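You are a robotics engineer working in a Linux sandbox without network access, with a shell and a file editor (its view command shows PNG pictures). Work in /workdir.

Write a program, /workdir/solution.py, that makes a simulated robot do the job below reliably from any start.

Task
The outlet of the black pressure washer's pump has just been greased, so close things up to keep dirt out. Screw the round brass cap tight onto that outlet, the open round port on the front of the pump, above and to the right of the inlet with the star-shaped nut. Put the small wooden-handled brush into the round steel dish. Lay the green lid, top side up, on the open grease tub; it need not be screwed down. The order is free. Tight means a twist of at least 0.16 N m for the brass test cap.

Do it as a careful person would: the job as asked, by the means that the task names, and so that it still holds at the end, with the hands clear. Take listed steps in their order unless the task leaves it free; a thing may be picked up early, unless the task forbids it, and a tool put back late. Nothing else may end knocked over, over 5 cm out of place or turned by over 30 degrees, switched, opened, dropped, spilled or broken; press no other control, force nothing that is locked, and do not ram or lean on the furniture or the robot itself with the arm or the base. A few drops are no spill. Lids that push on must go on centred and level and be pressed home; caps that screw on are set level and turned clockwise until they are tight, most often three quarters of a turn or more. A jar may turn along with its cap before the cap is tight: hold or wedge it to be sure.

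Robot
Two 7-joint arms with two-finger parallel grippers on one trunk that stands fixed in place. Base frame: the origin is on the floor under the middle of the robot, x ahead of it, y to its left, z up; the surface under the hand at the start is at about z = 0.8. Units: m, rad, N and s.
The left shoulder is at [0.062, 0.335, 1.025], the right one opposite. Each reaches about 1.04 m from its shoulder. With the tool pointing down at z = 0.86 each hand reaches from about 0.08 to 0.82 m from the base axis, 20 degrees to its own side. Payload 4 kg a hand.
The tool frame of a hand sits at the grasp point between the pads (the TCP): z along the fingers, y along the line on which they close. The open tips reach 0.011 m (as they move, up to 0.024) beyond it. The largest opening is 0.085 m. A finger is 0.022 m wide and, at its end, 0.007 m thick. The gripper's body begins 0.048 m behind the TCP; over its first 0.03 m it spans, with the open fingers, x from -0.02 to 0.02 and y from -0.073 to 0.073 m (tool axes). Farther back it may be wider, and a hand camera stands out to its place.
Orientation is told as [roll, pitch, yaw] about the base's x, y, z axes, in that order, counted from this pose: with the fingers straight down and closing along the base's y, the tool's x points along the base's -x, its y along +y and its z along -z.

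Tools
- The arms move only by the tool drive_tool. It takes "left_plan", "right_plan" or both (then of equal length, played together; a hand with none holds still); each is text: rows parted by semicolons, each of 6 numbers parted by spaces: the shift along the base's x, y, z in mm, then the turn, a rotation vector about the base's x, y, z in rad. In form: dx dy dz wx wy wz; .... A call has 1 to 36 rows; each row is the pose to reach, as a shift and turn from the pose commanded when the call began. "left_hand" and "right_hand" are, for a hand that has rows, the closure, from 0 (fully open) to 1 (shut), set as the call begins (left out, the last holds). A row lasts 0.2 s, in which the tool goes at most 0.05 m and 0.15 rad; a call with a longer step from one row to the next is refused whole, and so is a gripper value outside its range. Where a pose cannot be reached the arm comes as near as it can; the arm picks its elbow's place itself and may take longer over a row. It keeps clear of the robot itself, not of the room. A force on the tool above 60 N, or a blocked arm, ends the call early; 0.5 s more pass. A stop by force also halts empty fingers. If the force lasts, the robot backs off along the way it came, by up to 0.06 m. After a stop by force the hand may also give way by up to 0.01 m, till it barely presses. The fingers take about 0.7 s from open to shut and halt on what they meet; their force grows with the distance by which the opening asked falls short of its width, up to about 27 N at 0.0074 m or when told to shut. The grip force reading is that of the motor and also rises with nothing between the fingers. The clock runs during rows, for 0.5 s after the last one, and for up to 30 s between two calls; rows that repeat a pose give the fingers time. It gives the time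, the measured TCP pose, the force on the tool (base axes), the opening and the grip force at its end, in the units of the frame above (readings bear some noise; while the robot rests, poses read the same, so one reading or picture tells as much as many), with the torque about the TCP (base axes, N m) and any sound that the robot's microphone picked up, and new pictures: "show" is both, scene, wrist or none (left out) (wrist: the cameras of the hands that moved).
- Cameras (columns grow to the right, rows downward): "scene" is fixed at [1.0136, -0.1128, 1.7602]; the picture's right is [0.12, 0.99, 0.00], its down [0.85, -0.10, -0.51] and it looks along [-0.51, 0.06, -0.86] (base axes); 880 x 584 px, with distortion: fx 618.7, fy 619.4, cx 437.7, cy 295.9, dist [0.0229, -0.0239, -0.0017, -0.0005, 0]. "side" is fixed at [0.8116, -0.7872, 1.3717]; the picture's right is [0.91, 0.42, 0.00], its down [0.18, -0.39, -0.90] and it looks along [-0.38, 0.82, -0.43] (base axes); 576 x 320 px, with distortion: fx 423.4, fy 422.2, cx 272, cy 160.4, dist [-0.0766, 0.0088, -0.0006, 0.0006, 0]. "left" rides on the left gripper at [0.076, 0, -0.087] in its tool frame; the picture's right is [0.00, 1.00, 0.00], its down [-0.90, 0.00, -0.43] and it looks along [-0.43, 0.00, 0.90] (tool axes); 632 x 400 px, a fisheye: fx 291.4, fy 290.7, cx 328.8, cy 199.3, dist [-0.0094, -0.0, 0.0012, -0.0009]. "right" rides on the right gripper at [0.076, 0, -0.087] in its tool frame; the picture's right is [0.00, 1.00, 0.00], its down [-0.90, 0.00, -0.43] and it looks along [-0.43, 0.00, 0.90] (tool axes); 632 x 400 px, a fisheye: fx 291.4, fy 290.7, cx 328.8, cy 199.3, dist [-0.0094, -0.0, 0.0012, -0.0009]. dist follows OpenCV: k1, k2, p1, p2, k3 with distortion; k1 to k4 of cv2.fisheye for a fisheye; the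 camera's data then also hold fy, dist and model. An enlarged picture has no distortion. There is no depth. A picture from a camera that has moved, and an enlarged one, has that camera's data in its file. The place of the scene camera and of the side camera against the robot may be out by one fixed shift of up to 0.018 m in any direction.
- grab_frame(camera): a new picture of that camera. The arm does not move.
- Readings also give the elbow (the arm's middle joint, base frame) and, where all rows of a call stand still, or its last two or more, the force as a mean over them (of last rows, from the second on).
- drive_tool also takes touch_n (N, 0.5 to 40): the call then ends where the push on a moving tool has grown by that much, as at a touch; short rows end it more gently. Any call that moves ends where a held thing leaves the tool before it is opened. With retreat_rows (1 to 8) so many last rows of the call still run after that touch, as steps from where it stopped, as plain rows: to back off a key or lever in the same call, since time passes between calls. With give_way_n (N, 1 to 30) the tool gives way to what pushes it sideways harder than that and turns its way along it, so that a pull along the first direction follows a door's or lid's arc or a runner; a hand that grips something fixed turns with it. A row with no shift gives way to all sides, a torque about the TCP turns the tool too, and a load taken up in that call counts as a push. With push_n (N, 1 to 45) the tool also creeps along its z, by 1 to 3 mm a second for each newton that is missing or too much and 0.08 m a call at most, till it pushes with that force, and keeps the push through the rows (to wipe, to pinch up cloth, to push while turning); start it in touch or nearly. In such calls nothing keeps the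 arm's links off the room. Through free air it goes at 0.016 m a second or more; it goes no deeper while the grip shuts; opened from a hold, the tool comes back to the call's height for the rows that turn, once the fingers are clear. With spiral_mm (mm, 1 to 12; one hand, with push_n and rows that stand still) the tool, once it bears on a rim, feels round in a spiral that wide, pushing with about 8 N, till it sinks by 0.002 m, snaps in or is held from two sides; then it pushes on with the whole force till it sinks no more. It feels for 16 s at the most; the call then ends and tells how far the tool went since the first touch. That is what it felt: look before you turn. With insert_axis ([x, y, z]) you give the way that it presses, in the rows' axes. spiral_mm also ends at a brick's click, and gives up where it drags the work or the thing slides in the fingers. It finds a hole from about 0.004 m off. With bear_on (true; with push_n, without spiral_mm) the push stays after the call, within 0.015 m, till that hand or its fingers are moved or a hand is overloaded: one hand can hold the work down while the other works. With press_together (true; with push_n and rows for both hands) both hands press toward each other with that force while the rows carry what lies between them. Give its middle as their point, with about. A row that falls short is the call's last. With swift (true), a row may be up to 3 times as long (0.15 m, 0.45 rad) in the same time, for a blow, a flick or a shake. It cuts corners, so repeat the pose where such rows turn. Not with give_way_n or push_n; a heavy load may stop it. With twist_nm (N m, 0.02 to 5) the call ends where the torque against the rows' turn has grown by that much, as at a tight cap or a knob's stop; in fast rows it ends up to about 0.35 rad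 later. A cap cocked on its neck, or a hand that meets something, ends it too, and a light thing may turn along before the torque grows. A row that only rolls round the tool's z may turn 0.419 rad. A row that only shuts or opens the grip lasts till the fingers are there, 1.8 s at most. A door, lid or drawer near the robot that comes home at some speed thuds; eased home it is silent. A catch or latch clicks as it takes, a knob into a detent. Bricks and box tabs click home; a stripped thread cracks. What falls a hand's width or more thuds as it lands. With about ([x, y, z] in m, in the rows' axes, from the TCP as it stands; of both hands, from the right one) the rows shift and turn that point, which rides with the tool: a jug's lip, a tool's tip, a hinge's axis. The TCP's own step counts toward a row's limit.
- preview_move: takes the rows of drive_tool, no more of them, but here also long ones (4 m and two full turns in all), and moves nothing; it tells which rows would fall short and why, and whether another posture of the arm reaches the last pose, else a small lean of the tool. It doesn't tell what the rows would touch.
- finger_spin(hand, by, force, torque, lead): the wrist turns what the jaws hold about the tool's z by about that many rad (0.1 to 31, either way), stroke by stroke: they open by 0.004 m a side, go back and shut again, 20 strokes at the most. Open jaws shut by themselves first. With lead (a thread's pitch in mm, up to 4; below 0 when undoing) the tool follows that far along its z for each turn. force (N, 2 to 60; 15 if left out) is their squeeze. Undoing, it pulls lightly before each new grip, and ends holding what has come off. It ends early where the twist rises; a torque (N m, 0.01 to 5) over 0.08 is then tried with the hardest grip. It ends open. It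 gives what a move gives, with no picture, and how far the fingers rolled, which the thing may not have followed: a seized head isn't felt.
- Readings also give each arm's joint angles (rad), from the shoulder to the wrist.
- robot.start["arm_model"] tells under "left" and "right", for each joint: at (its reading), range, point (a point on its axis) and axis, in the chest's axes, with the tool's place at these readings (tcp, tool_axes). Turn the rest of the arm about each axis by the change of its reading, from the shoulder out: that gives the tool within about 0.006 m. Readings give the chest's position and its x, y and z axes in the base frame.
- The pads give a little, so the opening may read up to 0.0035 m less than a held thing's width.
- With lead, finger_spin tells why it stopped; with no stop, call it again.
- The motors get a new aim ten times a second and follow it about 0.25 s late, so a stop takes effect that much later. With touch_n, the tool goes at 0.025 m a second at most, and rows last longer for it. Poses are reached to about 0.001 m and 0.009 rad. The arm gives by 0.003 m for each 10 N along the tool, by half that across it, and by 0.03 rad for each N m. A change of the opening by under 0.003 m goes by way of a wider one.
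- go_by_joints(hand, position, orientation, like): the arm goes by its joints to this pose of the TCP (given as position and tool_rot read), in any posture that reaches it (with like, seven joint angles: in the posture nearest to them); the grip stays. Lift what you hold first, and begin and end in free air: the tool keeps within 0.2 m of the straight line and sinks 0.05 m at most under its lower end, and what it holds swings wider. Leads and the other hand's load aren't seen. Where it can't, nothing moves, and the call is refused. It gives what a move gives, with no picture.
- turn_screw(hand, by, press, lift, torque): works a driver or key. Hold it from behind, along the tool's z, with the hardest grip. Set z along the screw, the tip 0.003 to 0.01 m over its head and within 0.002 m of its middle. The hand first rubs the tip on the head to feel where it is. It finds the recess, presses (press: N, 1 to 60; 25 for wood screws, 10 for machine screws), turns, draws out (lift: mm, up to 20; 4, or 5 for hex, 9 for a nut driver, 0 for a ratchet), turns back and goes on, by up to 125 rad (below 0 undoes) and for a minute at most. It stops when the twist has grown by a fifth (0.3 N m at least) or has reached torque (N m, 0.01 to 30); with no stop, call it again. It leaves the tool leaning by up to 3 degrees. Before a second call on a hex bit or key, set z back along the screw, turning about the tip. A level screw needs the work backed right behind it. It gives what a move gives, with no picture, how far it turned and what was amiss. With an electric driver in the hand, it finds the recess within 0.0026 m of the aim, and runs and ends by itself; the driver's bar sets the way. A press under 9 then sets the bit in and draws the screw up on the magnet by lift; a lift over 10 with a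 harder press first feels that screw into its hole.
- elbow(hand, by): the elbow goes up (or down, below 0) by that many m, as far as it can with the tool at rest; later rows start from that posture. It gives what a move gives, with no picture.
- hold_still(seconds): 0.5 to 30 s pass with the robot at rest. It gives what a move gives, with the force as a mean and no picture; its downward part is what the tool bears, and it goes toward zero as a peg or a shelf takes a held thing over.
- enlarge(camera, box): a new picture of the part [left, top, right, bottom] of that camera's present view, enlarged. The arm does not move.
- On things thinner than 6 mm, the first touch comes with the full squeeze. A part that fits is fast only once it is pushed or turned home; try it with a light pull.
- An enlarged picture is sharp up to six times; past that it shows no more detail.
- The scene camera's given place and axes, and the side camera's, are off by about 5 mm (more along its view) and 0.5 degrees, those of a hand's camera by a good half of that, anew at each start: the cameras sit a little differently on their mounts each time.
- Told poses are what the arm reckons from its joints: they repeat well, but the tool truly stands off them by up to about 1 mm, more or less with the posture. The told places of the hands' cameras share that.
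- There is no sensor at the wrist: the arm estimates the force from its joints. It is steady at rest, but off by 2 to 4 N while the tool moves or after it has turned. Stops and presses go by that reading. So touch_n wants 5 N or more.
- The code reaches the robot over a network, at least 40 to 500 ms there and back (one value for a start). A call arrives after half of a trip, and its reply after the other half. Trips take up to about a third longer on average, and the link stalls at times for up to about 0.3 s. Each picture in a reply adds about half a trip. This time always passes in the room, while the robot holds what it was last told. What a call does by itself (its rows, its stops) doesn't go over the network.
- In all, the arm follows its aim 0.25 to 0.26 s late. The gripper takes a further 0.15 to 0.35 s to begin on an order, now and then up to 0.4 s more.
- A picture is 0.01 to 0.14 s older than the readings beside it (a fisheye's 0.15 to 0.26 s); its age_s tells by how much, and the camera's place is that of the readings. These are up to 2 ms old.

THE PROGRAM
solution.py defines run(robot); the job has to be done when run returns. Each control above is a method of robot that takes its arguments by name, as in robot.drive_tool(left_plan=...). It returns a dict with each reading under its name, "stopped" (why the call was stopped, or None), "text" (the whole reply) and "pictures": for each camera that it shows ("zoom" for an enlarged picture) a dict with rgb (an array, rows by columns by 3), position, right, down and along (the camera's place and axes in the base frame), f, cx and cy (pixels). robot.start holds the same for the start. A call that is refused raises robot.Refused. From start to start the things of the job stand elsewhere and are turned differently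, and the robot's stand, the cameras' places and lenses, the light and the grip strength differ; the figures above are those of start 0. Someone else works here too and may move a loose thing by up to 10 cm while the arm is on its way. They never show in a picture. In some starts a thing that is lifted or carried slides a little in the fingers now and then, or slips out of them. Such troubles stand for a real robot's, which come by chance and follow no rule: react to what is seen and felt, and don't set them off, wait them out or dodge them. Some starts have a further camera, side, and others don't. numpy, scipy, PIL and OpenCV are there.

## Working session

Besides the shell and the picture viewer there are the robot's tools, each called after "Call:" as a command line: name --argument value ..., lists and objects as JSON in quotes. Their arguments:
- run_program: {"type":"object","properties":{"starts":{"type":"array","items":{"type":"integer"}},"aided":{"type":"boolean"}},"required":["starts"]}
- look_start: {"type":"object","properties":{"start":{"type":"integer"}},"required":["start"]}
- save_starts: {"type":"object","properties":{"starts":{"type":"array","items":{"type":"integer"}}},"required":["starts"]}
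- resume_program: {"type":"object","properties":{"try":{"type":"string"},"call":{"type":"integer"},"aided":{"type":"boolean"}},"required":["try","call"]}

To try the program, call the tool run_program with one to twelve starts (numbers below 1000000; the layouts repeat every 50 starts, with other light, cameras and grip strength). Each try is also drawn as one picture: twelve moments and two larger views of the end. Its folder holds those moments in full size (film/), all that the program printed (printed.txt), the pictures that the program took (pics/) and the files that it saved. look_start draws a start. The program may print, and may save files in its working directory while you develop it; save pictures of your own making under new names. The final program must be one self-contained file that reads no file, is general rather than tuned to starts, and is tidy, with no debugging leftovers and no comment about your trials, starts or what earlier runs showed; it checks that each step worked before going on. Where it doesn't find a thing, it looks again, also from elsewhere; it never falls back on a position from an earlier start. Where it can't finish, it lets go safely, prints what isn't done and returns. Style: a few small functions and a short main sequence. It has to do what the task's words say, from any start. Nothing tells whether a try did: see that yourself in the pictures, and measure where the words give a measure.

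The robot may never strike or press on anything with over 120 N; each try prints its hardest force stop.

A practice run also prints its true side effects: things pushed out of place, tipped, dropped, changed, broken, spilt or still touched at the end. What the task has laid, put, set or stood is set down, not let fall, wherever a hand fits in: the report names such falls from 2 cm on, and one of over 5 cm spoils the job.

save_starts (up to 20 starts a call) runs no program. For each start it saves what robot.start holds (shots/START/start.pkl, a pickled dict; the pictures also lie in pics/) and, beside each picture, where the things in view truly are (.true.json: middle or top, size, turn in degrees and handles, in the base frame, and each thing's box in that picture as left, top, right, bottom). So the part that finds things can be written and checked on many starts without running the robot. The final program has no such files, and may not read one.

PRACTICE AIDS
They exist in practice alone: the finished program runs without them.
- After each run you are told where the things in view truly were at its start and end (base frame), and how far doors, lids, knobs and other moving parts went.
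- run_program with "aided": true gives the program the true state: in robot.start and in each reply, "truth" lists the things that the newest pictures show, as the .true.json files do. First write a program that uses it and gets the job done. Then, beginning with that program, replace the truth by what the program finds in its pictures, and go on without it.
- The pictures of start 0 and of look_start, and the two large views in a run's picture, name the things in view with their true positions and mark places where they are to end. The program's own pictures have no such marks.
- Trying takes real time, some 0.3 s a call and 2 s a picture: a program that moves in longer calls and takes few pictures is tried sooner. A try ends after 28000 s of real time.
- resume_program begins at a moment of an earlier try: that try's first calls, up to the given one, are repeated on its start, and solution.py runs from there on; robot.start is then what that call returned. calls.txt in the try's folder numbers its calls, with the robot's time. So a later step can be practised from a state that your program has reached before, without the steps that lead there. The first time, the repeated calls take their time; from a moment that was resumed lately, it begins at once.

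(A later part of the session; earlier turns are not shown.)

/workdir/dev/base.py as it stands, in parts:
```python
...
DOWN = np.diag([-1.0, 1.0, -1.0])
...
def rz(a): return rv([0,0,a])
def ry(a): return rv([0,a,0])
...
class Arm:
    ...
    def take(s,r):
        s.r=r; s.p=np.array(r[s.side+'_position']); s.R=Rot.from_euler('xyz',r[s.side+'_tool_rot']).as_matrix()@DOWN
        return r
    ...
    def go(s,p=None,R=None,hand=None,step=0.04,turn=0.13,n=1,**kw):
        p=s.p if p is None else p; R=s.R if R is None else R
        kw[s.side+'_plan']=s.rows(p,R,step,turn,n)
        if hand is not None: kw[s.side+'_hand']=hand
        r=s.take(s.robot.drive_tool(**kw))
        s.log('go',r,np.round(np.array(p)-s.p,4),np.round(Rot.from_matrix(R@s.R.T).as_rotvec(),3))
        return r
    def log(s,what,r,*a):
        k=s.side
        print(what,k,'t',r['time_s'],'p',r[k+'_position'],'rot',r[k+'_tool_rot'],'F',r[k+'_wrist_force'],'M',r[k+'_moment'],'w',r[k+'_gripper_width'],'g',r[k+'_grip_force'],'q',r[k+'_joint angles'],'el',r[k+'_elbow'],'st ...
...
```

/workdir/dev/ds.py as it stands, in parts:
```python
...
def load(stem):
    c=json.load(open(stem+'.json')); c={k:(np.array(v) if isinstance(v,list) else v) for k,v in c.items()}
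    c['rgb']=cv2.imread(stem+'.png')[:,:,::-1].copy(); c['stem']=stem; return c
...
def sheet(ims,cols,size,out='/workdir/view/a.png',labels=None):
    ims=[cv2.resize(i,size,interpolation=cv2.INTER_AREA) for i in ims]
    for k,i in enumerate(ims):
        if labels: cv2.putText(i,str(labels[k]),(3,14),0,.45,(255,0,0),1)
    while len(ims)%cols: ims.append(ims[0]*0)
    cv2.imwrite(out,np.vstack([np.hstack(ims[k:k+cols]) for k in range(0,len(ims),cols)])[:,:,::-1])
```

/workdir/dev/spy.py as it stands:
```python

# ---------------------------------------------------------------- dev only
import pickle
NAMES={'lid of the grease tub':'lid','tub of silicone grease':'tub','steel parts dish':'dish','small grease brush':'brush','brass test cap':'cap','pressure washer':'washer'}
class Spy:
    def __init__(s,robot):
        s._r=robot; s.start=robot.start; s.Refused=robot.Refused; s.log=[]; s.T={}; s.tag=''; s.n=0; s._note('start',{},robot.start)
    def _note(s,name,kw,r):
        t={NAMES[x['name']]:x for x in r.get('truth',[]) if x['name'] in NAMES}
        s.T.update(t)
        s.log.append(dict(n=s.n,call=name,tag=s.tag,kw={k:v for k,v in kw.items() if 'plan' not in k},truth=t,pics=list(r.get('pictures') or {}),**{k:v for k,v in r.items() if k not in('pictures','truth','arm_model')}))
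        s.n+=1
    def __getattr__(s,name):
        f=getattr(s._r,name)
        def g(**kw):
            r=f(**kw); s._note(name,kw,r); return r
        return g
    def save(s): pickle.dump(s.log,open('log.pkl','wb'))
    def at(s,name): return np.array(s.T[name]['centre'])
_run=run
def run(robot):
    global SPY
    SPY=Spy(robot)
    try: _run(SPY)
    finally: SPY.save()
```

View /workdir/view/a.png

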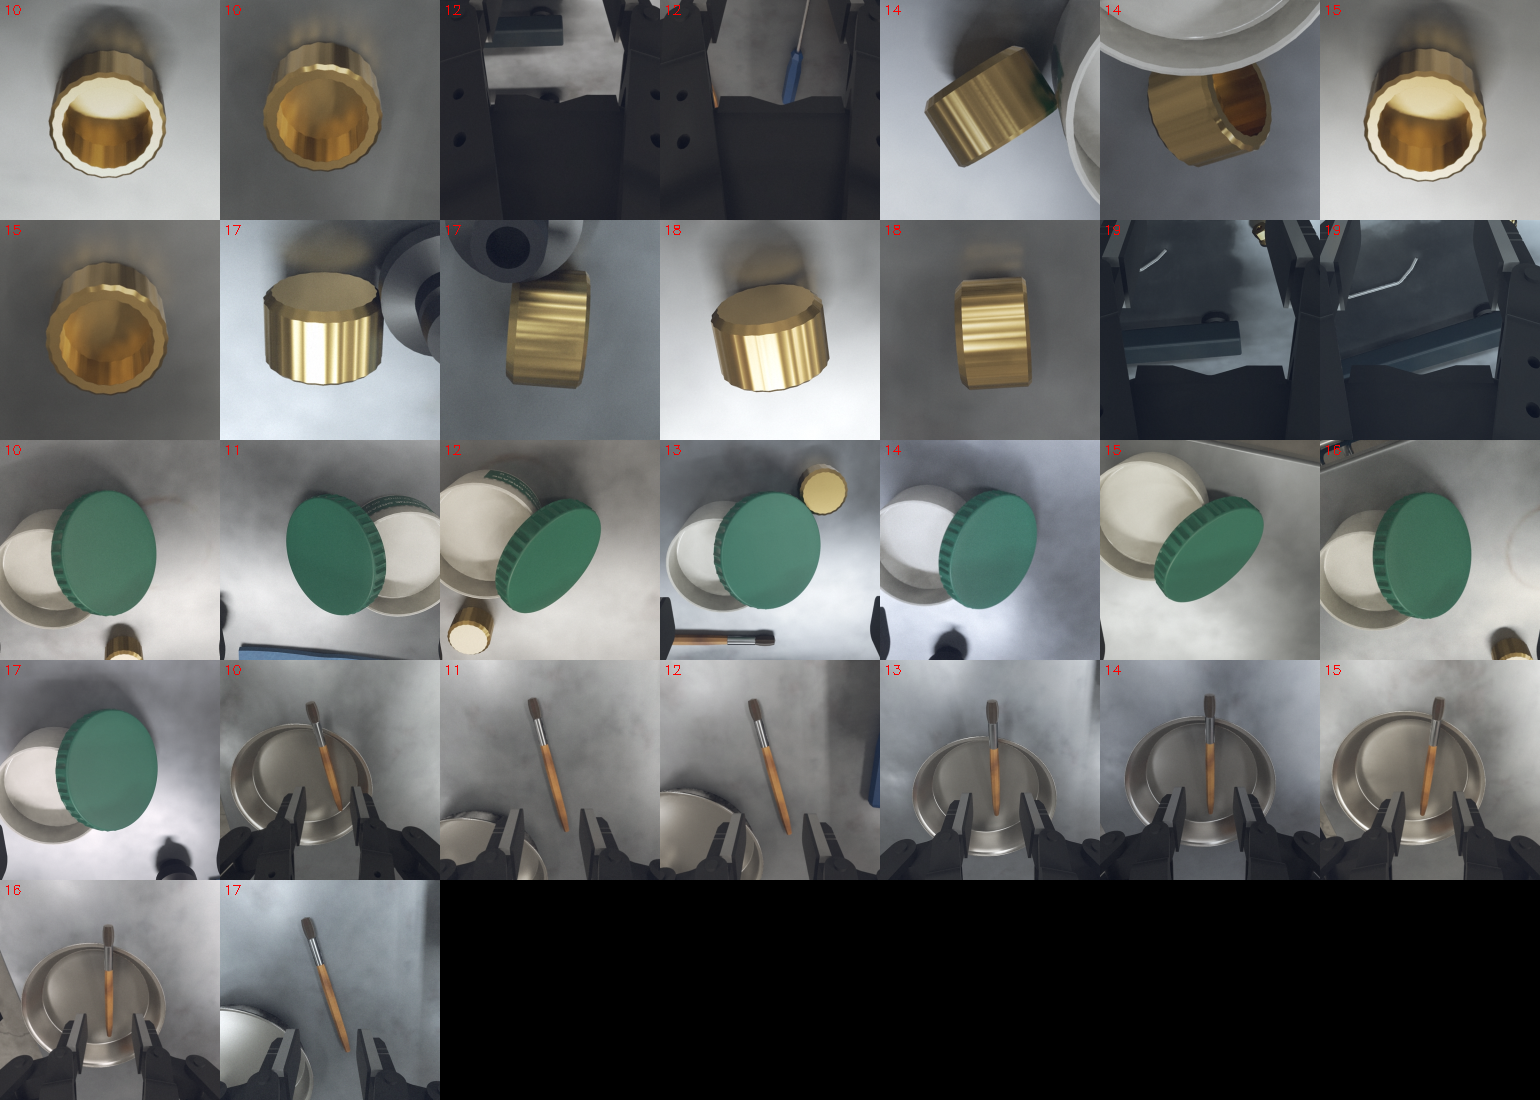

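```bash
cd /workdir; python3 - <<'E'
import pickle
L=pickle.load(open('/workdir/runs/013_start16/log.pkl','rb'))
for e in L[:24]:
    if 'left_position' in e: print(e['n'],e['time_s'],e['left_position'],e['left_joint angles'],e['left_elbow'],'|',e['right_position'],e['right_joint angles'],e['right_elbow'])
print(L[21]['text'][-600:]); print([k for k in L[21]])
E
```

```text
0 0.0 [0.3654, 0.0887, 1.2017] [0.625, 0.201, -0.054, 1.133, 0.01, 1.808, 2.466] [0.131, 0.2851, 1.4369] | [0.3116, -0.2107, 1.2589] [1.66, -0.113, 1.052, 1.22, 0.106, 1.977, 2.574] [0.072, -0.3711, 1.443]
1 1.9 [0.3654, 0.0887, 1.2018] [0.625, 0.201, -0.054, 1.131, 0.01, 1.808, 2.466] [0.131, 0.2851, 1.4369] | [0.3298, -0.3803, 1.2] [1.41, -0.374, 1.037, 1.464, 0.333, 1.857, 2.334] [0.0451, -0.4781, 1.4189]
2 4.3 [0.3377, 0.2321, 0.8894] [0.363, 0.209, 0.037, 2.217, -0.016, 0.716, 2.585] [0.1441, 0.304, 1.4359] | [0.3298, -0.38, 1.2] [1.41, -0.374, 1.035, 1.466, 0.333, 1.855, 2.334] [0.0451, -0.4781, 1.4189]
3 7.9 [0.338, 0.2303, 0.8182] [0.374, 0.396, 0.045, 2.311, -0.047, 0.435, 2.613] [0.2132, 0.2759, 1.413] | [0.3298, -0.38, 1.2] [1.41, -0.374, 1.035, 1.466, 0.333, 1.855, 2.334] [0.0451, -0.4781, 1.4189]
4 9.7 [0.338, 0.2303, 0.8186] [0.374, 0.394, 0.045, 2.311, -0.047, 0.435, 2.613] [0.2132, 0.2759, 1.413] | [0.3298, -0.38, 1.2] [1.41, -0.374, 1.035, 1.466, 0.333, 1.855, 2.334] [0.0451, -0.4781, 1.4189]
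5 10.7 [0.3379, 0.2299, 0.8734] [0.374, 0.248, 0.044, 2.239, -0.023, 0.653, 2.587] [0.1589, 0.297, 1.4329] | [0.3298, -0.38, 1.2] [1.41, -0.374, 1.035, 1.466, 0.333, 1.857, 2.334] [0.0451, -0.4781, 1.4189]
6 12.8 [0.3528, -0.0328, 0.8728] [0.805, 0.564, -0.127, 1.698, 0.091, 0.883, 2.534] [0.2193, 0.1719, 1.381] | [0.3298, -0.3799, 1.2] [1.41, -0.374, 1.035, 1.466, 0.333, 1.855, 2.334] [0.0451, -0.4781, 1.4189]
7 15.6 [0.3525, -0.0327, 0.8731] [0.805, 0.567, -0.129, 1.691, 0.089, 0.892, 2.536] [0.2201, 0.1719, 1.38] | [0.3298, -0.38, 1.2] [1.41, -0.374, 1.035, 1.466, 0.333, 1.855, 2.334] [0.0451, -0.4781, 1.4189]
8 16.6 [0.3517, -0.0498, 0.9105] [0.826, 0.536, -0.134, 1.602, 0.082, 1.007, 2.484] [0.209, 0.176, 1.3871] | [0.3298, -0.38, 1.2] [1.41, -0.374, 1.035, 1.466, 0.333, 1.855, 2.334] [0.0451, -0.4781, 1.4189]
11 20.3 [0.3298, 0.3499, 1.2006] [0.276, -0.105, 0.304, 1.457, 0.031, 1.778, 2.67] [0.021, 0.3468, 1.4427] | [0.3298, -0.3801, 1.2] [1.41, -0.374, 1.035, 1.466, 0.333, 1.855, 2.334] [0.0451, -0.4781, 1.4189]
12 24.3 [0.3295, 0.3498, 1.1998] [0.278, -0.103, 0.302, 1.459, 0.035, 1.778, 2.669] [0.021, 0.3468, 1.4427] | [0.5866, -0.1361, 0.891] [3.051, -0.855, 2.33, 1.323, 0.623, 1.223, 0.677] [0.374, -0.343, 1.3049]
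13 28.5 [0.3295, 0.3498, 1.1998] [0.278, -0.103, 0.302, 1.461, 0.035, 1.778, 2.669] [0.021, 0.3468, 1.4427] | [0.5857, -0.133, 0.8249] [3.042, -0.96, 2.311, 1.395, 0.742, 1.114, 0.586] [0.402, -0.348, 1.2699]
14 30.5 [0.3295, 0.3498, 1.1998] [0.278, -0.103, 0.302, 1.461, 0.035, 1.778, 2.669] [0.021, 0.3468, 1.4427] | [0.5858, -0.1332, 0.8249] [3.042, -0.96, 2.311, 1.395, 0.742, 1.114, 0.586] [0.402, -0.348, 1.2699]
15 32.3 [0.3295, 0.3498, 1.1998] [0.278, -0.103, 0.302, 1.461, 0.035, 1.778, 2.669] [0.021, 0.3468, 1.4427] | [0.586, -0.1334, 0.8835] [3.032, -0.888, 2.267, 1.332, 0.684, 1.234, 0.632] [0.3829, -0.3499, 1.294]
16 34.7 [0.3296, 0.3497, 1.1997] [0.278, -0.103, 0.302, 1.459, 0.035, 1.778, 2.669] [0.0218, 0.3471, 1.444] | [0.4089, -0.3561, 0.8852] [2.241, -0.524, 2.073, 2.086, 0.606, 0.883, 0.913] [0.199, -0.4818, 1.3919]
17 37.3 [0.3295, 0.3499, 1.1998] [0.278, -0.103, 0.302, 1.461, 0.035, 1.778, 2.669] [0.021, 0.347, 1.443] | [0.4091, -0.356, 0.8852] [2.243, -0.524, 2.073, 2.086, 0.606, 0.883, 0.913] [0.199, -0.4818, 1.3919]
18 38.6 [0.3298, 0.3496, 1.1997] [0.278, -0.103, 0.302, 1.459, 0.035, 1.778, 2.669] [0.0221, 0.347, 1.4439] | [0.4084, -0.362, 0.9104] [2.168, -0.487, 2.002, 2.049, 0.552, 0.955, 0.974] [0.1798, -0.4799, 1.3989]
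21 43.2 [0.3298, 0.3497, 1.1997] [0.278, -0.103, 0.302, 1.459, 0.035, 1.778, 2.669] [0.0221, 0.347, 1.4439] | [0.4677, -0.0363, 0.8914] [3.06, -1.168, 1.573, 1.571, 1.168, 1.569, 1.433] [0.444, -0.35, 1.1959]
22 44.4 [0.3297, 0.3497, 1.1997] [0.278, -0.103, 0.302, 1.459, 0.035, 1.778, 2.669] [0.0221, 0.347, 1.4439] | [0.4699, -0.0346, 0.8833] [3.06, -1.182, 1.581, 1.578, 1.183, 1.553, 1.428] [0.446, -0.3499, 1.1909]
23 46.7 [0.3298, 0.3497, 1.1997] [0.278, -0.103, 0.302, 1.459, 0.035, 1.778, 2.669] [0.0221, 0.347, 1.4439] | [0.4699, -0.0346, 0.8834] [3.06, -1.18, 1.581, 1.578, 1.183, 1.553, 1.428] [0.446, -0.3499, 1.1909]
677, -0.0363, 0.8914]
right_tool_rot: [0.0, 0.0, -0.222]
right_wrist_force: [0.7, -0.7, -1.0]
right_moment: [-0.08, 0.17, 0.14]
right_gripper_width: 0.0512
right_grip_force: 0.0
right_joint angles: [3.06, -1.168, 1.573, 1.571, 1.168, 1.569, 1.433]
right_elbow: [0.444, -0.35, 1.1959]
right hand out of reach, approached as far as the arm can: row 13 (row 13: joint 1 at its end (1 is at the shoulder); short by 0.016 m and 0.07 rad)
right joints allow a turn about the tool's z of: [4.538, -1.571]
chest position: [-0.0001, -0.0, 1.025]
chest axes: [[1.0, 0.0, 0.0], [0.0, 1.0, 0.0], [0.0, 0.0, 1.0]]
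['n', 'call', 'tag', 'kw', 'truth', 'pics', 'stopped', 'text', 'time_s', 'left_position', 'left_tool_rot', 'left_wrist_force', 'left_moment', 'left_gripper_width', 'left_grip_force', 'left_joint angles', 'left_elbow', 'right_position', 'right_tool_rot', 'right_wrist_force', 'right_moment', 'right_gripper_width', 'right_grip_force', 'right_joint angles', 'right_elbow', 'right hand out of reach, approached as far as the arm can', "right joints allow a turn about the tool's z of", 'chest position', 'chest axes']
```

View /workdir/runs/013_start16/film.png

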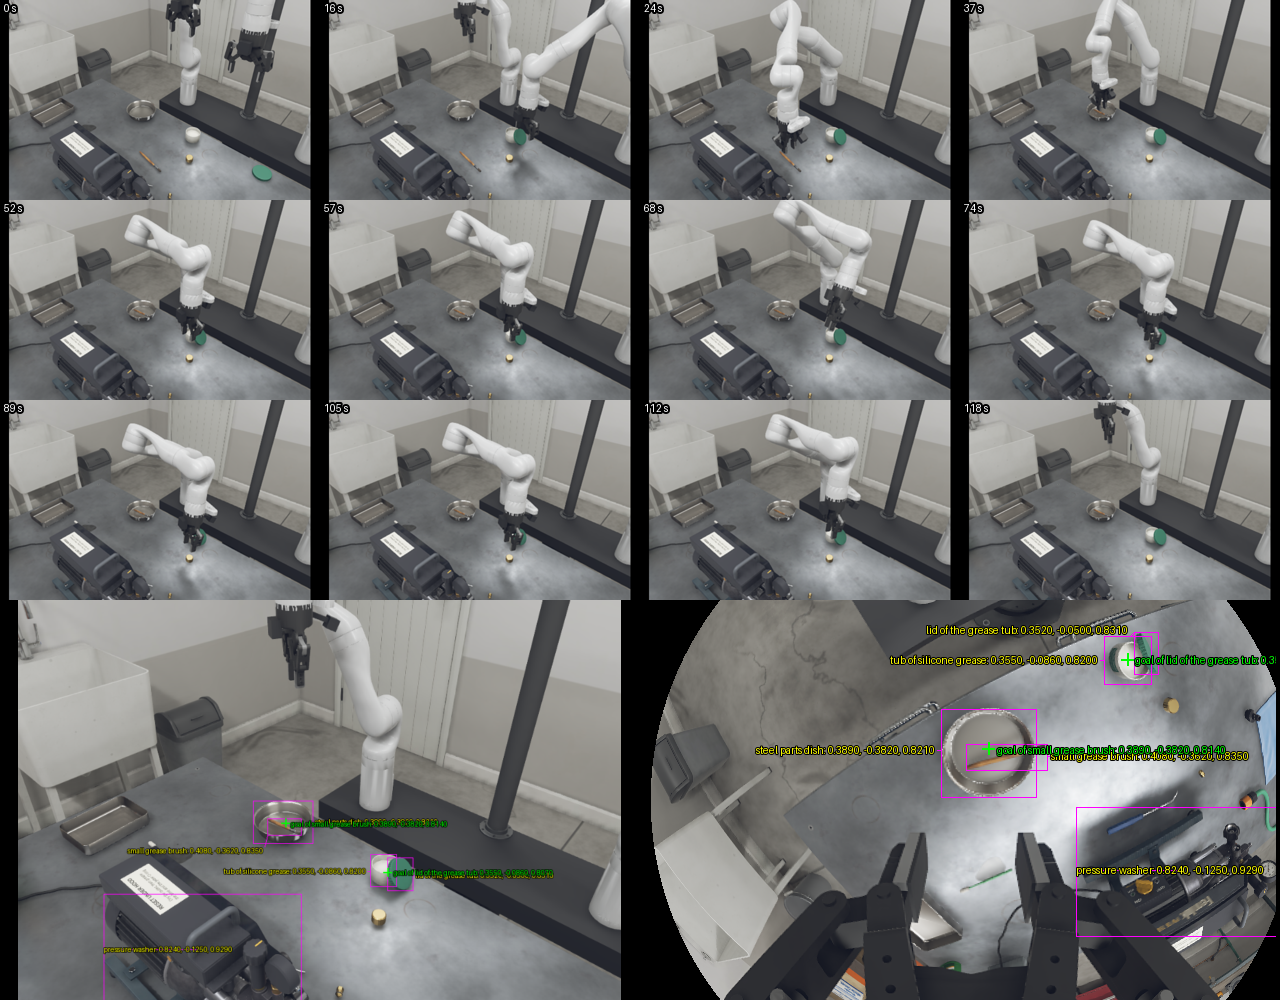

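```bash
cd /workdir; cat > dev/e10.py <<'E'
def run(robot):
    A=Arm(robot,'right'); L=Arm(robot,'left'); A.log=L.log=lambda *a:None
    S=robot
    def yawR(a): return rz(a)@DOWN
    def az(arm,p): return np.arctan2(p[1]-(0.335 if arm is L else -0.335),p[0]-0.062)
    def park(arm):
        s=1 if arm is L else -1
        arm.take(robot.go_by_joints(hand=arm.side,position=[0.45,0.36*s,1.15],orientation=[0,0,0.6*s],like=[0,0.3,0,1.3,0,1.55,2.5]))
    def pick(arm,name,z,yaw,hand):
        for k in range(3):
            p=S.at(name); arm.go([p[0],p[1],0.89],yawR(yaw(p)),hand=hand)
            r=arm.go([p[0],p[1],z],step=0.005,touch_n=8)
            if np.linalg.norm(S.at(name)-p)>0.004 or r['stopped']:
                print('MOVED',name,np.round(S.at(name)-p,3),bool(r['stopped'])); arm.go(arm.p+[0,0,0.08]); continue
            arm.go(hand=1,n=4); return arm.R.T@(S.at(name)-arm.p)
    def carry(arm,name,rel,ways):
        for j,(p,R) in enumerate(ways):
            arm.go(p,R)
            now=arm.R.T@(S.at(name)-arm.p); w=arm.r[arm.side+'_gripper_width']
            tilt=S.T[name]['tilt']-np.degrees(np.arccos(np.clip(-arm.R[2,2],-1,1)))
            if np.linalg.norm(arm.p-p)>0.003 and not arm.r['stopped']: print('SHORT',S.n-1)
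            if np.linalg.norm(now-rel)>0.0025: print('SLID',name,j,np.round((now-rel)*1000),w,arm.r[arm.side+'_grip_force'],'tilt',round(tilt),'call',S.n-1)
            if np.linalg.norm(now-rel)>0.018:
                arm.go(hand=0.3,n=8); print('  lies',S.T[name]['centre'],S.T[name]['tilt']); return False
            rel=now
        arm.go(arm.p-[0,0,0.035],step=0.002,touch_n=6); return True
    W=S.at('washer'); O=W+[-.074,.1235,.036]
    park(A); park(L)
    for k in range(4):
        rel=pick(A,'cap',0.827,lambda p:-1.57,0.4)
        if rel is None: break
        p=A.p.copy(); R=A.R.copy(); H=ry(-np.pi/2)@R
        out=[(p+[0,0,.06],R),(np.array([O[0]-0.18,O[1],0.9]),ry(-0.8)@R),(O-[0.14,0,0],H)]
        ok=carry(A,'cap',rel,out+[(O-[0.045,0,0],H)]+out[::-1]+[(p+[0,0,0.015],R)])
        A.go(hand=0.4,n=3); A.go([min(A.p[0],O[0]-0.2),A.p[1],0.98],ry(-0.7)@R if not ok else R); A.go(None,R)
        if S.T['cap']['tilt']>3 or S.at('cap')[2]>0.812: break
    park(A)
    for k in range(3):
        rel=pick(L,'lid',0.818,lambda p:az(L,p)+0.6,0)
        if rel is None: break
        p=L.p.copy(); R=L.R.copy(); q=np.array([0.4,0.5 if p[1]<0.3 else 0.15,0.88])
        carry(L,'lid',rel,[(p+[0,0,.06],R),(q,yawR(az(L,q)+0.6)),(p+[0,0,.06],R),(p+[0,0,0.015],R)])
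        L.go(hand=0,n=3); L.go(L.p+[0,0,.08])
        if S.T['lid']['tilt']>3: break
    park(L)
    def by(p):
        a=np.radians(S.T['brush']['yaw']); hi=az(A,p)-0.1
        return hi-(hi-a)%np.pi
    for k in range(3):
        rel=pick(A,'brush',0.8255,by,0.6)
        if rel is None: break
        p=A.p.copy(); R=A.R.copy(); q=np.array([p[0]-0.03,p[1]+0.15,0.885])
        carry(A,'brush',rel,[(p+[0,0,.06],R),(q,R),(p+[0,0,.06],R),(p+[0,0,0.015],R)])
        A.go(hand=0.6,n=3); A.go(A.p+[0,0,.08])
        if S.at('brush')[2]>0.807: break
    park(A)
E
cat dev/base.py dev/cam.py dev/e10.py dev/spy.py > solution.py
```

```text
(no output)
```

Call:
run_program --starts '[1,8,10,14,16,7,20,21]' --aided true

```text
start 1: the program ran to its end; ended at 237 s after 123 calls; force stops 0; side effects: none; picture: runs/014_start1/film.png
truly, at the start (base frame, m): small grease brush middle [0.536, -0.235, 0.804], turned 82.0 degrees; parts dish top [0.467, -0.459, 0.814], turned -32.0 degrees; pressure washer middle [0.774, -0.225, 0.929], turned -90.0 degrees; lid of the grease tub middle [0.313, 0.177, 0.805], turned -60.0 degrees; tub of silicone grease middle [0.449, 0.244, 0.82], turned -21.0 degrees; hose nipple for the inlet middle [0.535, 0.13, 0.821], turned -90.0 degrees; brass test cap middle [0.42, -0.12, 0.809], turned -90.0 degrees
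truly, at the end (base frame, m): small grease brush middle [0.508, -0.085, 0.804], turned 80.0 degrees; parts dish top [0.467, -0.459, 0.814], turned -32.0 degrees; pressure washer middle [0.774, -0.225, 0.929], turned -90.0 degrees; lid of the grease tub middle [0.316, 0.178, 0.805], turned -56.0 degrees; tub of silicone grease middle [0.449, 0.244, 0.82], turned -21.0 degrees; washer switch middle [0.684, -0.322, 0.929], turned to 0.0 degrees (shut 0.0, open 90.0); steel parts dish middle [0.467, -0.459, 0.821], turned -32.0 degrees; washer hood middle [0.76, -0.245, 1.023], turned to -0.0 degrees (shut 0.0, open 100.0); bent steel pick middle [0.617, -0.242, 0.805], turned 86.0 degrees; blue rag middle [0.642, 0.296, 0.804], its own corners [[0.505, 0.396, 0.803], [0.546, 0.16, 0.804], [0.779, 0.201, 0.803], [0.743, 0.43, 0.803]], 100% lying open; hose nipple for the inlet middle [0.535, 0.13, 0.821], turned -90.0 degrees; brass test cap middle [0.42, -0.121, 0.809], turned -105.0 degrees; pressure knob middle [0.766, -0.088, 1.031], turned to 0.0 degrees (shut 0.0, open 270.0)
truly, parts that move: washer switch turns from 0 (shut) to 90 (open) degrees: 0 at the start, 0 to 0 on the way, 0 at the end; washer hood turns from 0 (shut) to 100 (open) degrees: -0 at the start, -0 to -0 on the way, -0 at the end; pressure knob turns from 0 (shut) to 270 (open) degrees: 0 at the start, 0 to 0 on the way, 0 at the end; upper middle drawer of the work bench slides from 0 (shut) to 360 (open) mm: 0 at the start, 0 to 0 on the way, 0 at the end; inlet swivel nut turns from 0 (shut) to 360 (open) degrees: -0 at the start, -0 to -0 on the way, -0 at the end; lower middle drawer of the work bench slides from 0 (shut) to 360 (open) mm: 0 at the start, 0 to 0 on the way, 0 at the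 end; release sleeve of the hose coupler slides from 0 (shut) to 5 (open) mm: -0 at the start, -0 to -0 on the way, -0 at the end; upper left drawer of the work bench slides from 0 (shut) to 360 (open) mm: 0 at the start, 0 to 0 on the way, 0 at the end
SLID cap 1 [-0. -0.  3.] 0.0293 32.5 tilt 0 call 37
SLID cap 6 [0. 0. 4.] 0.0287 34.6 tilt 1 call 57
SLID brush 1 [ 1.  1. 56.] 0.0052 1.5 tilt 23 call 99
  lies [0.507, -0.086, 0.804] 23

start 8: the program ran to its end; ended at 217 s after 114 calls; force stops 0; side effects: none; picture: runs/014_start8/film.png
truly, at the start (base frame, m): small grease brush middle [0.586, -0.235, 0.804], turned 82.0 degrees; parts dish top [0.365, -0.366, 0.814], turned 15.0 degrees; pressure washer middle [0.824, -0.224, 0.929], turned -90.0 degrees; lid of the grease tub middle [0.374, 0.261, 0.805], turned 107.0 degrees; tub of silicone grease middle [0.365, -0.207, 0.82], turned -25.0 degrees; steel parts dish middle [0.365, -0.366, 0.821], turned 15.0 degrees; pressure knob middle [0.816, -0.087, 1.031], turned to 0.0 degrees (shut 0.0, open 270.0); brass test cap middle [0.47, -0.12, 0.809], turned -90.0 degrees; hose nipple for the inlet middle [0.585, 0.13, 0.821], turned -90.0 degrees; inlet swivel nut middle [0.764, -0.069, 0.911], turned to -0.0 degrees (shut 0.0, open 360.0); inlet screen middle [0.764, -0.069, 0.911], turned -90.0 degrees; brass jetter middle [0.657, -0.069, 0.806], turned 28.0 degrees
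truly, at the end (base frame, m): small grease brush middle [0.585, -0.236, 0.804], turned 82.0 degrees; parts dish top [0.365, -0.366, 0.814], turned 15.0 degrees; pressure washer middle [0.824, -0.224, 0.929], turned -90.0 degrees; lid of the grease tub middle [0.391, 0.4, 0.805], turned 118.0 degrees; tub of silicone grease middle [0.365, -0.207, 0.82], turned -25.0 degrees; steel parts dish middle [0.365, -0.366, 0.821], turned 15.0 degrees; washer switch middle [0.734, -0.322, 0.929], turned to 0.0 degrees (shut 0.0, open 90.0); washer hood middle [0.81, -0.245, 1.023], turned to -0.0 degrees (shut 0.0, open 100.0); bent steel pick middle [0.667, -0.242, 0.805], turned 86.0 degrees; brass test cap middle [0.447, -0.12, 0.809], turned -103.0 degrees; hose nipple for the inlet middle [0.585, 0.13, 0.821], turned -90.0 degrees; blue rag middle [0.691, 0.296, 0.804], its own corners [[0.555, 0.396, 0.803], [0.596, 0.16, 0.804], [0.829, 0.201, 0.803], [0.793, 0.43, 0.803]], 100% lying open; motor fan middle [0.824, -0.401, 0.918], turned to 0.0 degrees (shut 0.0, open 360.0)
truly, parts that move: pressure knob turns from 0 (shut) to 270 (open) degrees: 0 at the start, 0 to 0 on the way, 0 at the end; inlet swivel nut turns from 0 (shut) to 360 (open) degrees: -0 at the start, -0 to -0 on the way, -0 at the end; washer switch turns from 0 (shut) to 90 (open) degrees: 0 at the start, 0 to 0 on the way, 0 at the end; washer hood turns from 0 (shut) to 100 (open) degrees: -0 at the start, -0 to -0 on the way, -0 at the end; motor fan turns from 0 (shut) to 360 (open) degrees: 0 at the start, 0 to 0 on the way, 0 at the end; upper middle drawer of the work bench slides from 0 (shut) to 360 (open) mm: 0 at the start, 0 to 0 on the way, 0 at the end; lower middle drawer of the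 work bench slides from 0 (shut) to 360 (open) mm: 0 at the start, 0 to 0 on the way, 0 at the end; release sleeve of the hose coupler slides from 0 (shut) to 5 (open) mm: -0 at the start, -0 to -0 on the way, -0 at the end
SLID cap 6 [-1.  1.  4.] 0.0289 43.5 tilt 0 call 42
SLID cap 0 [  0. -22.  61.] 0.0 35.4 tilt 0 call 51
  lies [0.447, -0.12, 0.809] 0
SLID lid 1 [47.  1. 63.] 0.0 4.6 tilt 0 call 61
  lies [0.376, 0.458, 0.805] 0
SLID lid 1 [-53. 151.  63.] 0.0 35.8 tilt 0 call 69
  lies [0.39, 0.401, 0.805] 0

start 10: the program ran to its end; ended at 154 s after 74 calls; force stops 0; side effects: test cap tipped; grease lid on the floor; picture: runs/014_start10/film.png
truly, at the start (base frame, m): small grease brush middle [0.586, -0.185, 0.804], turned 82.0 degrees; parts dish top [0.411, -0.313, 0.814], turned -59.0 degrees; pressure washer middle [0.824, -0.175, 0.929], turned -90.0 degrees; lid of the grease tub middle [0.333, 0.284, 0.805], turned 18.0 degrees; tub of silicone grease middle [0.375, -0.089, 0.82], turned 36.0 degrees; brass test cap middle [0.47, -0.07, 0.809], turned -90.0 degrees; steel parts dish middle [0.411, -0.313, 0.821], turned -59.0 degrees
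truly, at the end (base frame, m): small grease brush middle [0.571, -0.165, 0.804], turned 82.0 degrees; parts dish top [0.411, -0.313, 0.814], turned -59.0 degrees; pressure washer middle [0.824, -0.175, 0.929], turned -90.0 degrees; lid of the grease tub middle [0.556, -0.185, 0.005], turned -63.0 degrees; tub of silicone grease middle [0.375, -0.089, 0.82], turned 36.0 degrees; steel parts dish middle [0.411, -0.313, 0.821], turned -59.0 degrees; washer switch middle [0.734, -0.272, 0.929], turned to 0.0 degrees (shut 0.0, open 90.0); hose nipple for the inlet middle [0.585, 0.18, 0.821], turned -90.0 degrees; washer hood middle [0.81, -0.195, 1.023], turned to -0.0 degrees (shut 0.0, open 100.0); blue rag middle [0.692, 0.346, 0.804], its own corners [[0.555, 0.446, 0.803], [0.596, 0.21, 0.804], [0.829, 0.251, 0.803], [0.793, 0.48, 0.803]], 100% lying open; bent steel pick middle [0.667, -0.192, 0.805], turned 86.0 degrees; motor fan middle [0.824, -0.351, 0.918], turned to 0.0 degrees (shut 0.0, open 360.0)
truly, parts that move: washer switch turns from 0 (shut) to 90 (open) degrees: 0 at the start, 0 to 0 on the way, 0 at the end; washer hood turns from 0 (shut) to 100 (open) degrees: -0 at the start, -0 to -0 on the way, -0 at the end; motor fan turns from 0 (shut) to 360 (open) degrees: 0 at the start, 0 to 0 on the way, 0 at the end; upper middle drawer of the work bench slides from 0 (shut) to 360 (open) mm: 0 at the start, 0 to 0 on the way, -0 at the end; inlet swivel nut turns from 0 (shut) to 360 (open) degrees: -0 at the start, -0 to -0 on the way, -0 at the end; lower middle drawer of the work bench slides from 0 (shut) to 360 (open) mm: 0 at the start, 0 to 0 on the way, 0 at the end; pressure knob turns from 0 (shut) to 270 (open) degrees: 0 at the start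, 0 to 0 on the way, 0 at the end; release sleeve of the hose coupler slides from 0 (shut) to 5 (open) mm: -0 at the start, -0 to -0 on the way, -0 at the end
SLID cap 1 [  -6. -109.   -8.] 0.0 21.8 tilt 133 call 22
  lies [0.491, -0.056, 0.809] 180
SLID lid 1 [  2.   0. -37.] 0.0709 31.3 tilt 3 call 32
  lies [0.399, 0.499, 0.907] 6
SLID lid 1 [  0.  -0. -37.] 0.0709 31.5 tilt 2 call 40
  lies [0.4, 0.15, 0.906] 3
SLID brush 3 [ 2. -9. 16.] 0.0 26.2 tilt 66 call 61
  lies [0.576, -0.183, 0.804] 67
SLID brush 2 [18. -7. 60.] 0.0 28.4 tilt 67 call 70
  lies [0.571, -0.165, 0.804] 67

start 14: the program ran to its end; ended at 240 s after 118 calls; force stops 0; side effects: none; picture: runs/014_start14/film.png
truly, at the start (base frame, m): small grease brush middle [0.586, -0.135, 0.804], turned 82.0 degrees; parts dish top [0.445, -0.351, 0.814], turned -75.0 degrees; pressure washer middle [0.824, -0.125, 0.929], turned -90.0 degrees; lid of the grease tub middle [0.435, 0.344, 0.805], turned -145.0 degrees; tub of silicone grease middle [0.482, 0.188, 0.82], turned 49.0 degrees; brass test cap middle [0.47, -0.02, 0.809], turned -90.0 degrees; steel parts dish middle [0.445, -0.351, 0.821], turned -75.0 degrees
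truly, at the end (base frame, m): small grease brush middle [0.563, -0.02, 0.804], turned 82.0 degrees; parts dish top [0.445, -0.351, 0.814], turned -75.0 degrees; pressure washer middle [0.824, -0.125, 0.929], turned -90.0 degrees; lid of the grease tub middle [0.367, 0.35, 0.805], turned -143.0 degrees; tub of silicone grease middle [0.482, 0.188, 0.82], turned 49.0 degrees; steel parts dish middle [0.445, -0.351, 0.821], turned -75.0 degrees; hose nipple for the inlet middle [0.585, 0.23, 0.821], turned -90.0 degrees; washer switch middle [0.734, -0.222, 0.929], turned to 0.0 degrees (shut 0.0, open 90.0); blue rag middle [0.692, 0.396, 0.804], its own corners [[0.555, 0.496, 0.803], [0.596, 0.26, 0.804], [0.829, 0.301, 0.803], [0.793, 0.53, 0.803]], 100% lying open; cotton-tipped drying swab middle [0.65, -0.525, 0.804], turned -90.0 degrees; washer hood middle [0.81, -0.145, 1.023], turned to -0.0 degrees (shut 0.0, open 100.0); bent steel pick middle [0.667, -0.142, 0.805], turned 86.0 degrees; motor fan middle [0.824, -0.301, 0.918], turned to 0.0 degrees (shut 0.0, open 360.0)
truly, parts that move: washer switch turns from 0 (shut) to 90 (open) degrees: 0 at the start, 0 to 0 on the way, 0 at the end; washer hood turns from 0 (shut) to 100 (open) degrees: -0 at the start, -0 to -0 on the way, -0 at the end; motor fan turns from 0 (shut) to 360 (open) degrees: 0 at the start, 0 to 0 on the way, 0 at the end; upper middle drawer of the work bench slides from 0 (shut) to 360 (open) mm: 0 at the start, 0 to 0 on the way, 0 at the end; inlet swivel nut turns from 0 (shut) to 360 (open) degrees: -0 at the start, -0 to -0 on the way, -0 at the end; lower middle drawer of the work bench slides from 0 (shut) to 360 (open) mm: 0 at the start, 0 to 0 on the way, 0 at the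 end; pressure knob turns from 0 (shut) to 270 (open) degrees: 0 at the start, 0 to 0 on the way, 0 at the end; release sleeve of the hose coupler slides from 0 (shut) to 5 (open) mm: -0 at the start, -0 to -0 on the way, -0 at the end
SLID cap 2 [-1.  1. -3.] 0.0288 41.2 tilt 0 call 23
SLID cap 1 [-0. -1.  8.] 0.0295 42.2 tilt -8 call 37
SLID cap 0 [10. 32. 61.] 0.0 33.7 tilt 0 call 51
  lies [0.5, -0.011, 0.809] 0
MOVED lid [-0.068  0.007  0.   ] False
SLID lid 0 [-0. -1. -4.] 0.0708 39.9 tilt 1 call 63
SLID lid 1 [-0.  0. -3.] 0.0708 39.8 tilt 1 call 64
SLID lid 2 [ 1.  0. -7.] 0.0708 39.0 tilt 1 call 65
SLID lid 2 [-0. -0. -6.] 0.0708 41.2 tilt 0 call 75
SLID brush 2 [-9.  3. 51.] 0.0072 0.1 tilt 22 call 106
  lies [0.587, -0.144, 0.804] 23
SLID brush 1 [-25.   9.  59.] 0.0 22.5 tilt 22 call 114
  lies [0.563, -0.02, 0.804] 23

start 16: the program ran to its end; ended at 243 s after 125 calls; force stops 0; side effects: none; picture: runs/014_start16/film.png
truly, at the start (base frame, m): small grease brush middle [0.586, -0.135, 0.804], turned 82.0 degrees; parts dish top [0.389, -0.382, 0.814], turned -14.0 degrees; pressure washer middle [0.824, -0.125, 0.929], turned -90.0 degrees; lid of the grease tub middle [0.338, 0.231, 0.805], turned -114.0 degrees; tub of silicone grease middle [0.355, -0.086, 0.82], turned -23.0 degrees; brass test cap middle [0.47, -0.02, 0.809], turned -90.0 degrees
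truly, at the end (base frame, m): small grease brush middle [0.586, -0.137, 0.804], turned 82.0 degrees; parts dish top [0.389, -0.382, 0.814], turned -14.0 degrees; pressure washer middle [0.824, -0.125, 0.929], turned -90.0 degrees; lid of the grease tub middle [0.338, 0.232, 0.805], turned -117.0 degrees; tub of silicone grease middle [0.355, -0.086, 0.82], turned -23.0 degrees; steel parts dish middle [0.389, -0.382, 0.821], turned -14.0 degrees; hose nipple for the inlet middle [0.585, 0.23, 0.821], turned -90.0 degrees; washer switch middle [0.734, -0.222, 0.929], turned to 0.0 degrees (shut 0.0, open 90.0); blue rag middle [0.692, 0.396, 0.804], its own corners [[0.555, 0.496, 0.803], [0.596, 0.26, 0.804], [0.829, 0.301, 0.803], [0.793, 0.53, 0.803]], 100% lying open; cotton-tipped drying swab middle [0.65, -0.525, 0.804], turned -90.0 degrees; washer hood middle [0.81, -0.145, 1.023], turned to -0.0 degrees (shut 0.0, open 100.0); bent steel pick middle [0.667, -0.142, 0.805], turned 86.0 degrees; motor fan middle [0.824, -0.301, 0.918], turned to 0.0 degrees (shut 0.0, open 360.0)
truly, parts that move: washer switch turns from 0 (shut) to 90 (open) degrees: 0 at the start, 0 to 0 on the way, 0 at the end; washer hood turns from 0 (shut) to 100 (open) degrees: -0 at the start, -0 to -0 on the way, -0 at the end; motor fan turns from 0 (shut) to 360 (open) degrees: 0 at the start, 0 to 0 on the way, 0 at the end; upper middle drawer of the work bench slides from 0 (shut) to 360 (open) mm: 0 at the start, 0 to 0 on the way, 0 at the end; inlet swivel nut turns from 0 (shut) to 360 (open) degrees: -0 at the start, -0 to -0 on the way, -0 at the end; lower middle drawer of the work bench slides from 0 (shut) to 360 (open) mm: 0 at the start, 0 to 0 on the way, 0 at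 the end; pressure knob turns from 0 (shut) to 270 (open) degrees: 0 at the start, 0 to 0 on the way, 0 at the end; release sleeve of the hose coupler slides from 0 (shut) to 5 (open) mm: -0 at the start, -0 to -0 on the way, -0 at the end
SLID cap 6 [0. 1. 4.] 0.0288 31.0 tilt -1 call 42
SLID cap 6 [1. 1. 4.] 0.0288 30.5 tilt 0 call 57
SLID lid 1 [ 0. -0. -4.] 0.0708 30.3 tilt 1 call 68
SLID lid 1 [-0.  0.  4.] 0.0708 30.5 tilt 0 call 78

start 7: the program ran to its end; ended at 283 s after 119 calls; force stops 0; side effects: none; picture: runs/014_start7/film.png
truly, at the start (base frame, m): small grease brush middle [0.636, -0.185, 0.804], turned 82.0 degrees; parts dish top [0.452, -0.316, 0.814], turned 137.0 degrees; pressure washer middle [0.874, -0.175, 0.929], turned -90.0 degrees; lid of the grease tub middle [0.546, 0.238, 0.805], turned -1.0 degrees; tub of silicone grease middle [0.382, 0.073, 0.82], turned 82.0 degrees; steel parts dish middle [0.452, -0.316, 0.821], turned 137.0 degrees; brass test cap middle [0.52, -0.07, 0.809], turned -90.0 degrees
truly, at the end (base frame, m): small grease brush middle [0.63, -0.185, 0.804], turned 82.0 degrees; parts dish top [0.452, -0.316, 0.814], turned 137.0 degrees; pressure washer middle [0.874, -0.175, 0.929], turned -90.0 degrees; lid of the grease tub middle [0.545, 0.238, 0.805], turned -4.0 degrees; tub of silicone grease middle [0.382, 0.073, 0.82], turned 82.0 degrees; steel parts dish middle [0.452, -0.316, 0.821], turned 137.0 degrees; washer switch middle [0.784, -0.272, 0.929], turned to 0.0 degrees (shut 0.0, open 90.0); hose nipple for the inlet middle [0.635, 0.18, 0.821], turned -90.0 degrees
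truly, parts that move: washer switch turns from 0 (shut) to 90 (open) degrees: 0 at the start, 0 to 0 on the way, 0 at the end; upper middle drawer of the work bench slides from 0 (shut) to 360 (open) mm: 0 at the start, 0 to 0 on the way, 0 at the end; inlet swivel nut turns from 0 (shut) to 360 (open) degrees: -0 at the start, -0 to -0 on the way, -0 at the end; lower middle drawer of the work bench slides from 0 (shut) to 360 (open) mm: 0 at the start, 0 to 0 on the way, 0 at the end; pressure knob turns from 0 (shut) to 270 (open) degrees: 0 at the start, 0 to 0 on the way, 0 at the end; washer hood turns from 0 (shut) to 100 (open) degrees: -0 at the start, -0 to -0 on the way, -0 at the end; release sleeve of the hose coupler slides from 0 (shut) to 5 (open) mm: -0 at the start, -0 to -0 on the way, -0 at the end; upper left drawer of the work bench slides from 0 (shut) to 360 (open) mm: 0 at the start, 0 to 0 on the way, 0 at the end
SLID cap 1 [ -7. -92.  17.] 0.0 21.9 tilt -46 call 7
  lies [0.58, -0.058, 0.809] 0
SLID lid 2 [ 0. -1.  3.] 0.0704 30.0 tilt 0 call 73
SLID lid 1 [-0.  0.  4.] 0.0704 30.1 tilt 0 call 82

start 20: the program ran to its end; ended at 246 s after 128 calls; force stops 0; side effects: none; picture: runs/014_start20/film.png
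truly, at the start (base frame, m): small grease brush middle [0.536, -0.235, 0.804], turned 82.0 degrees; parts dish top [0.298, -0.232, 0.814], turned -180.0 degrees; pressure washer middle [0.774, -0.225, 0.929], turned -90.0 degrees; lid of the grease tub middle [0.418, 0.273, 0.805], turned 150.0 degrees; tub of silicone grease middle [0.295, 0.119, 0.82], turned 36.0 degrees; steel parts dish middle [0.298, -0.232, 0.821], turned -180.0 degrees; washer switch middle [0.684, -0.322, 0.929], turned to 0.0 degrees (shut 0.0, open 90.0); brass test cap middle [0.42, -0.12, 0.809], turned -90.0 degrees; hose nipple for the inlet middle [0.535, 0.13, 0.821], turned -90.0 degrees; washer hood middle [0.76, -0.245, 1.023], turned to -0.0 degrees (shut 0.0, open 100.0)
truly, at the end (base frame, m): small grease brush middle [0.534, -0.235, 0.804], turned 81.0 degrees; parts dish top [0.298, -0.232, 0.814], turned -180.0 degrees; pressure washer middle [0.774, -0.225, 0.929], turned -90.0 degrees; lid of the grease tub middle [0.406, 0.204, 0.805], turned 149.0 degrees; tub of silicone grease middle [0.295, 0.119, 0.82], turned 36.0 degrees; washer switch middle [0.684, -0.322, 0.929], turned to 0.0 degrees (shut 0.0, open 90.0); washer hood middle [0.76, -0.245, 1.023], turned to -0.0 degrees (shut 0.0, open 100.0); bent steel pick middle [0.617, -0.242, 0.805], turned 86.0 degrees; steel parts dish middle [0.298, -0.232, 0.821], turned -180.0 degrees; motor fan middle [0.774, -0.401, 0.918], turned to 0.0 degrees (shut 0.0, open 360.0); blue rag middle [0.642, 0.296, 0.804], its own corners [[0.505, 0.396, 0.803], [0.546, 0.16, 0.804], [0.779, 0.201, 0.803], [0.743, 0.43, 0.803]], 100% lying open; hose nipple for the inlet middle [0.535, 0.13, 0.821], turned -90.0 degrees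; brass test cap middle [0.419, -0.123, 0.809], turned -91.0 degrees; pressure knob middle [0.766, -0.088, 1.031], turned to 0.0 degrees (shut 0.0, open 270.0)
truly, parts that move: washer switch turns from 0 (shut) to 90 (open) degrees: 0 at the start, 0 to 0 on the way, 0 at the end; washer hood turns from 0 (shut) to 100 (open) degrees: -0 at the start, -0 to -0 on the way, -0 at the end; motor fan turns from 0 (shut) to 360 (open) degrees: 0 at the start, 0 to 0 on the way, 0 at the end; pressure knob turns from 0 (shut) to 270 (open) degrees: 0 at the start, 0 to 0 on the way, 0 at the end; upper middle drawer of the work bench slides from 0 (shut) to 360 (open) mm: 0 at the start, 0 to 0 on the way, 0 at the end; inlet swivel nut turns from 0 (shut) to 360 (open) degrees: -0 at the start, -0 to -0 on the way, -0 at the end; release sleeve of the hose coupler slides from 0 (shut) to 5 (open) mm: -0 at the start, -0 to -0 on the way, -0 at the end; upper left drawer of the work bench slides from 0 (shut) to 360 (open) mm: 0 at the start, 0 to 0 on the way, 0 at the end
MOVED lid [-0.014 -0.07   0.001] False

start 21: the program ran to its end; ended at 233 s after 125 calls; force stops 0; side effects: none; picture: runs/014_start21/film.png
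truly, at the start (base frame, m): small grease brush middle [0.586, -0.185, 0.804], turned 82.0 degrees; parts dish top [0.511, -0.374, 0.814], turned 157.0 degrees; pressure washer middle [0.824, -0.175, 0.929], turned -90.0 degrees; lid of the grease tub middle [0.462, 0.306, 0.805], turned 54.0 degrees; tub of silicone grease middle [0.35, -0.043, 0.82], turned 164.0 degrees; steel parts dish middle [0.511, -0.374, 0.821], turned 157.0 degrees
truly, at the end (base frame, m): small grease brush middle [0.587, -0.185, 0.804], turned 82.0 degrees; parts dish top [0.511, -0.374, 0.814], turned 157.0 degrees; pressure washer middle [0.824, -0.175, 0.929], turned -90.0 degrees; lid of the grease tub middle [0.463, 0.305, 0.805], turned 56.0 degrees; tub of silicone grease middle [0.35, -0.043, 0.82], turned 164.0 degrees; steel parts dish middle [0.511, -0.374, 0.821], turned 157.0 degrees; washer switch middle [0.734, -0.272, 0.929], turned to 0.0 degrees (shut 0.0, open 90.0); hose nipple for the inlet middle [0.585, 0.18, 0.821], turned -90.0 degrees; washer hood middle [0.81, -0.195, 1.023], turned to -0.0 degrees (shut 0.0, open 100.0); blue rag middle [0.692, 0.346, 0.804], its own corners [[0.555, 0.446, 0.803], [0.596, 0.21, 0.804], [0.829, 0.251, 0.803], [0.793, 0.48, 0.803]], 100% lying open; bent steel pick middle [0.667, -0.192, 0.805], turned 86.0 degrees; motor fan middle [0.824, -0.351, 0.918], turned to 0.0 degrees (shut 0.0, open 360.0); brass test cap middle [0.468, -0.072, 0.809], turned -90.0 degrees
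truly, parts that move: washer switch turns from 0 (shut) to 90 (open) degrees: 0 at the start, 0 to 0 on the way, 0 at the end; washer hood turns from 0 (shut) to 100 (open) degrees: -0 at the start, -0 to -0 on the way, -0 at the end; motor fan turns from 0 (shut) to 360 (open) degrees: 0 at the start, 0 to 0 on the way, 0 at the end; upper middle drawer of the work bench slides from 0 (shut) to 360 (open) mm: 0 at the start, 0 to 0 on the way, 0 at the end; inlet swivel nut turns from 0 (shut) to 360 (open) degrees: -0 at the start, -0 to -0 on the way, -0 at the end; lower middle drawer of the work bench slides from 0 (shut) to 360 (open) mm: 0 at the start, 0 to 0 on the way, 0 at the end; pressure knob turns from 0 (shut) to 270 (open) degrees: 0 at the start, 0 to 0 on the way, 0 at the end; release sleeve of the hose coupler slides from 0 (shut) to 5 (open) mm: -0 at the start, -0 to -0 on the way, -0 at the end
```

```bash
cd /workdir; python3 - <<'E'
import sys; sys.path.insert(0,'/workdir/dev')
from ds import *
S=pick('runs/012*',['pump'],['right'])
S=[S[i] for i in (0,1,6,7,10,15)]
sheet([load(s[2])['rgb'] for s in S],2,(632,400),labels=[s[2].split('/')[1][9:] for s in S])
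E
```

```text
(no output)
```

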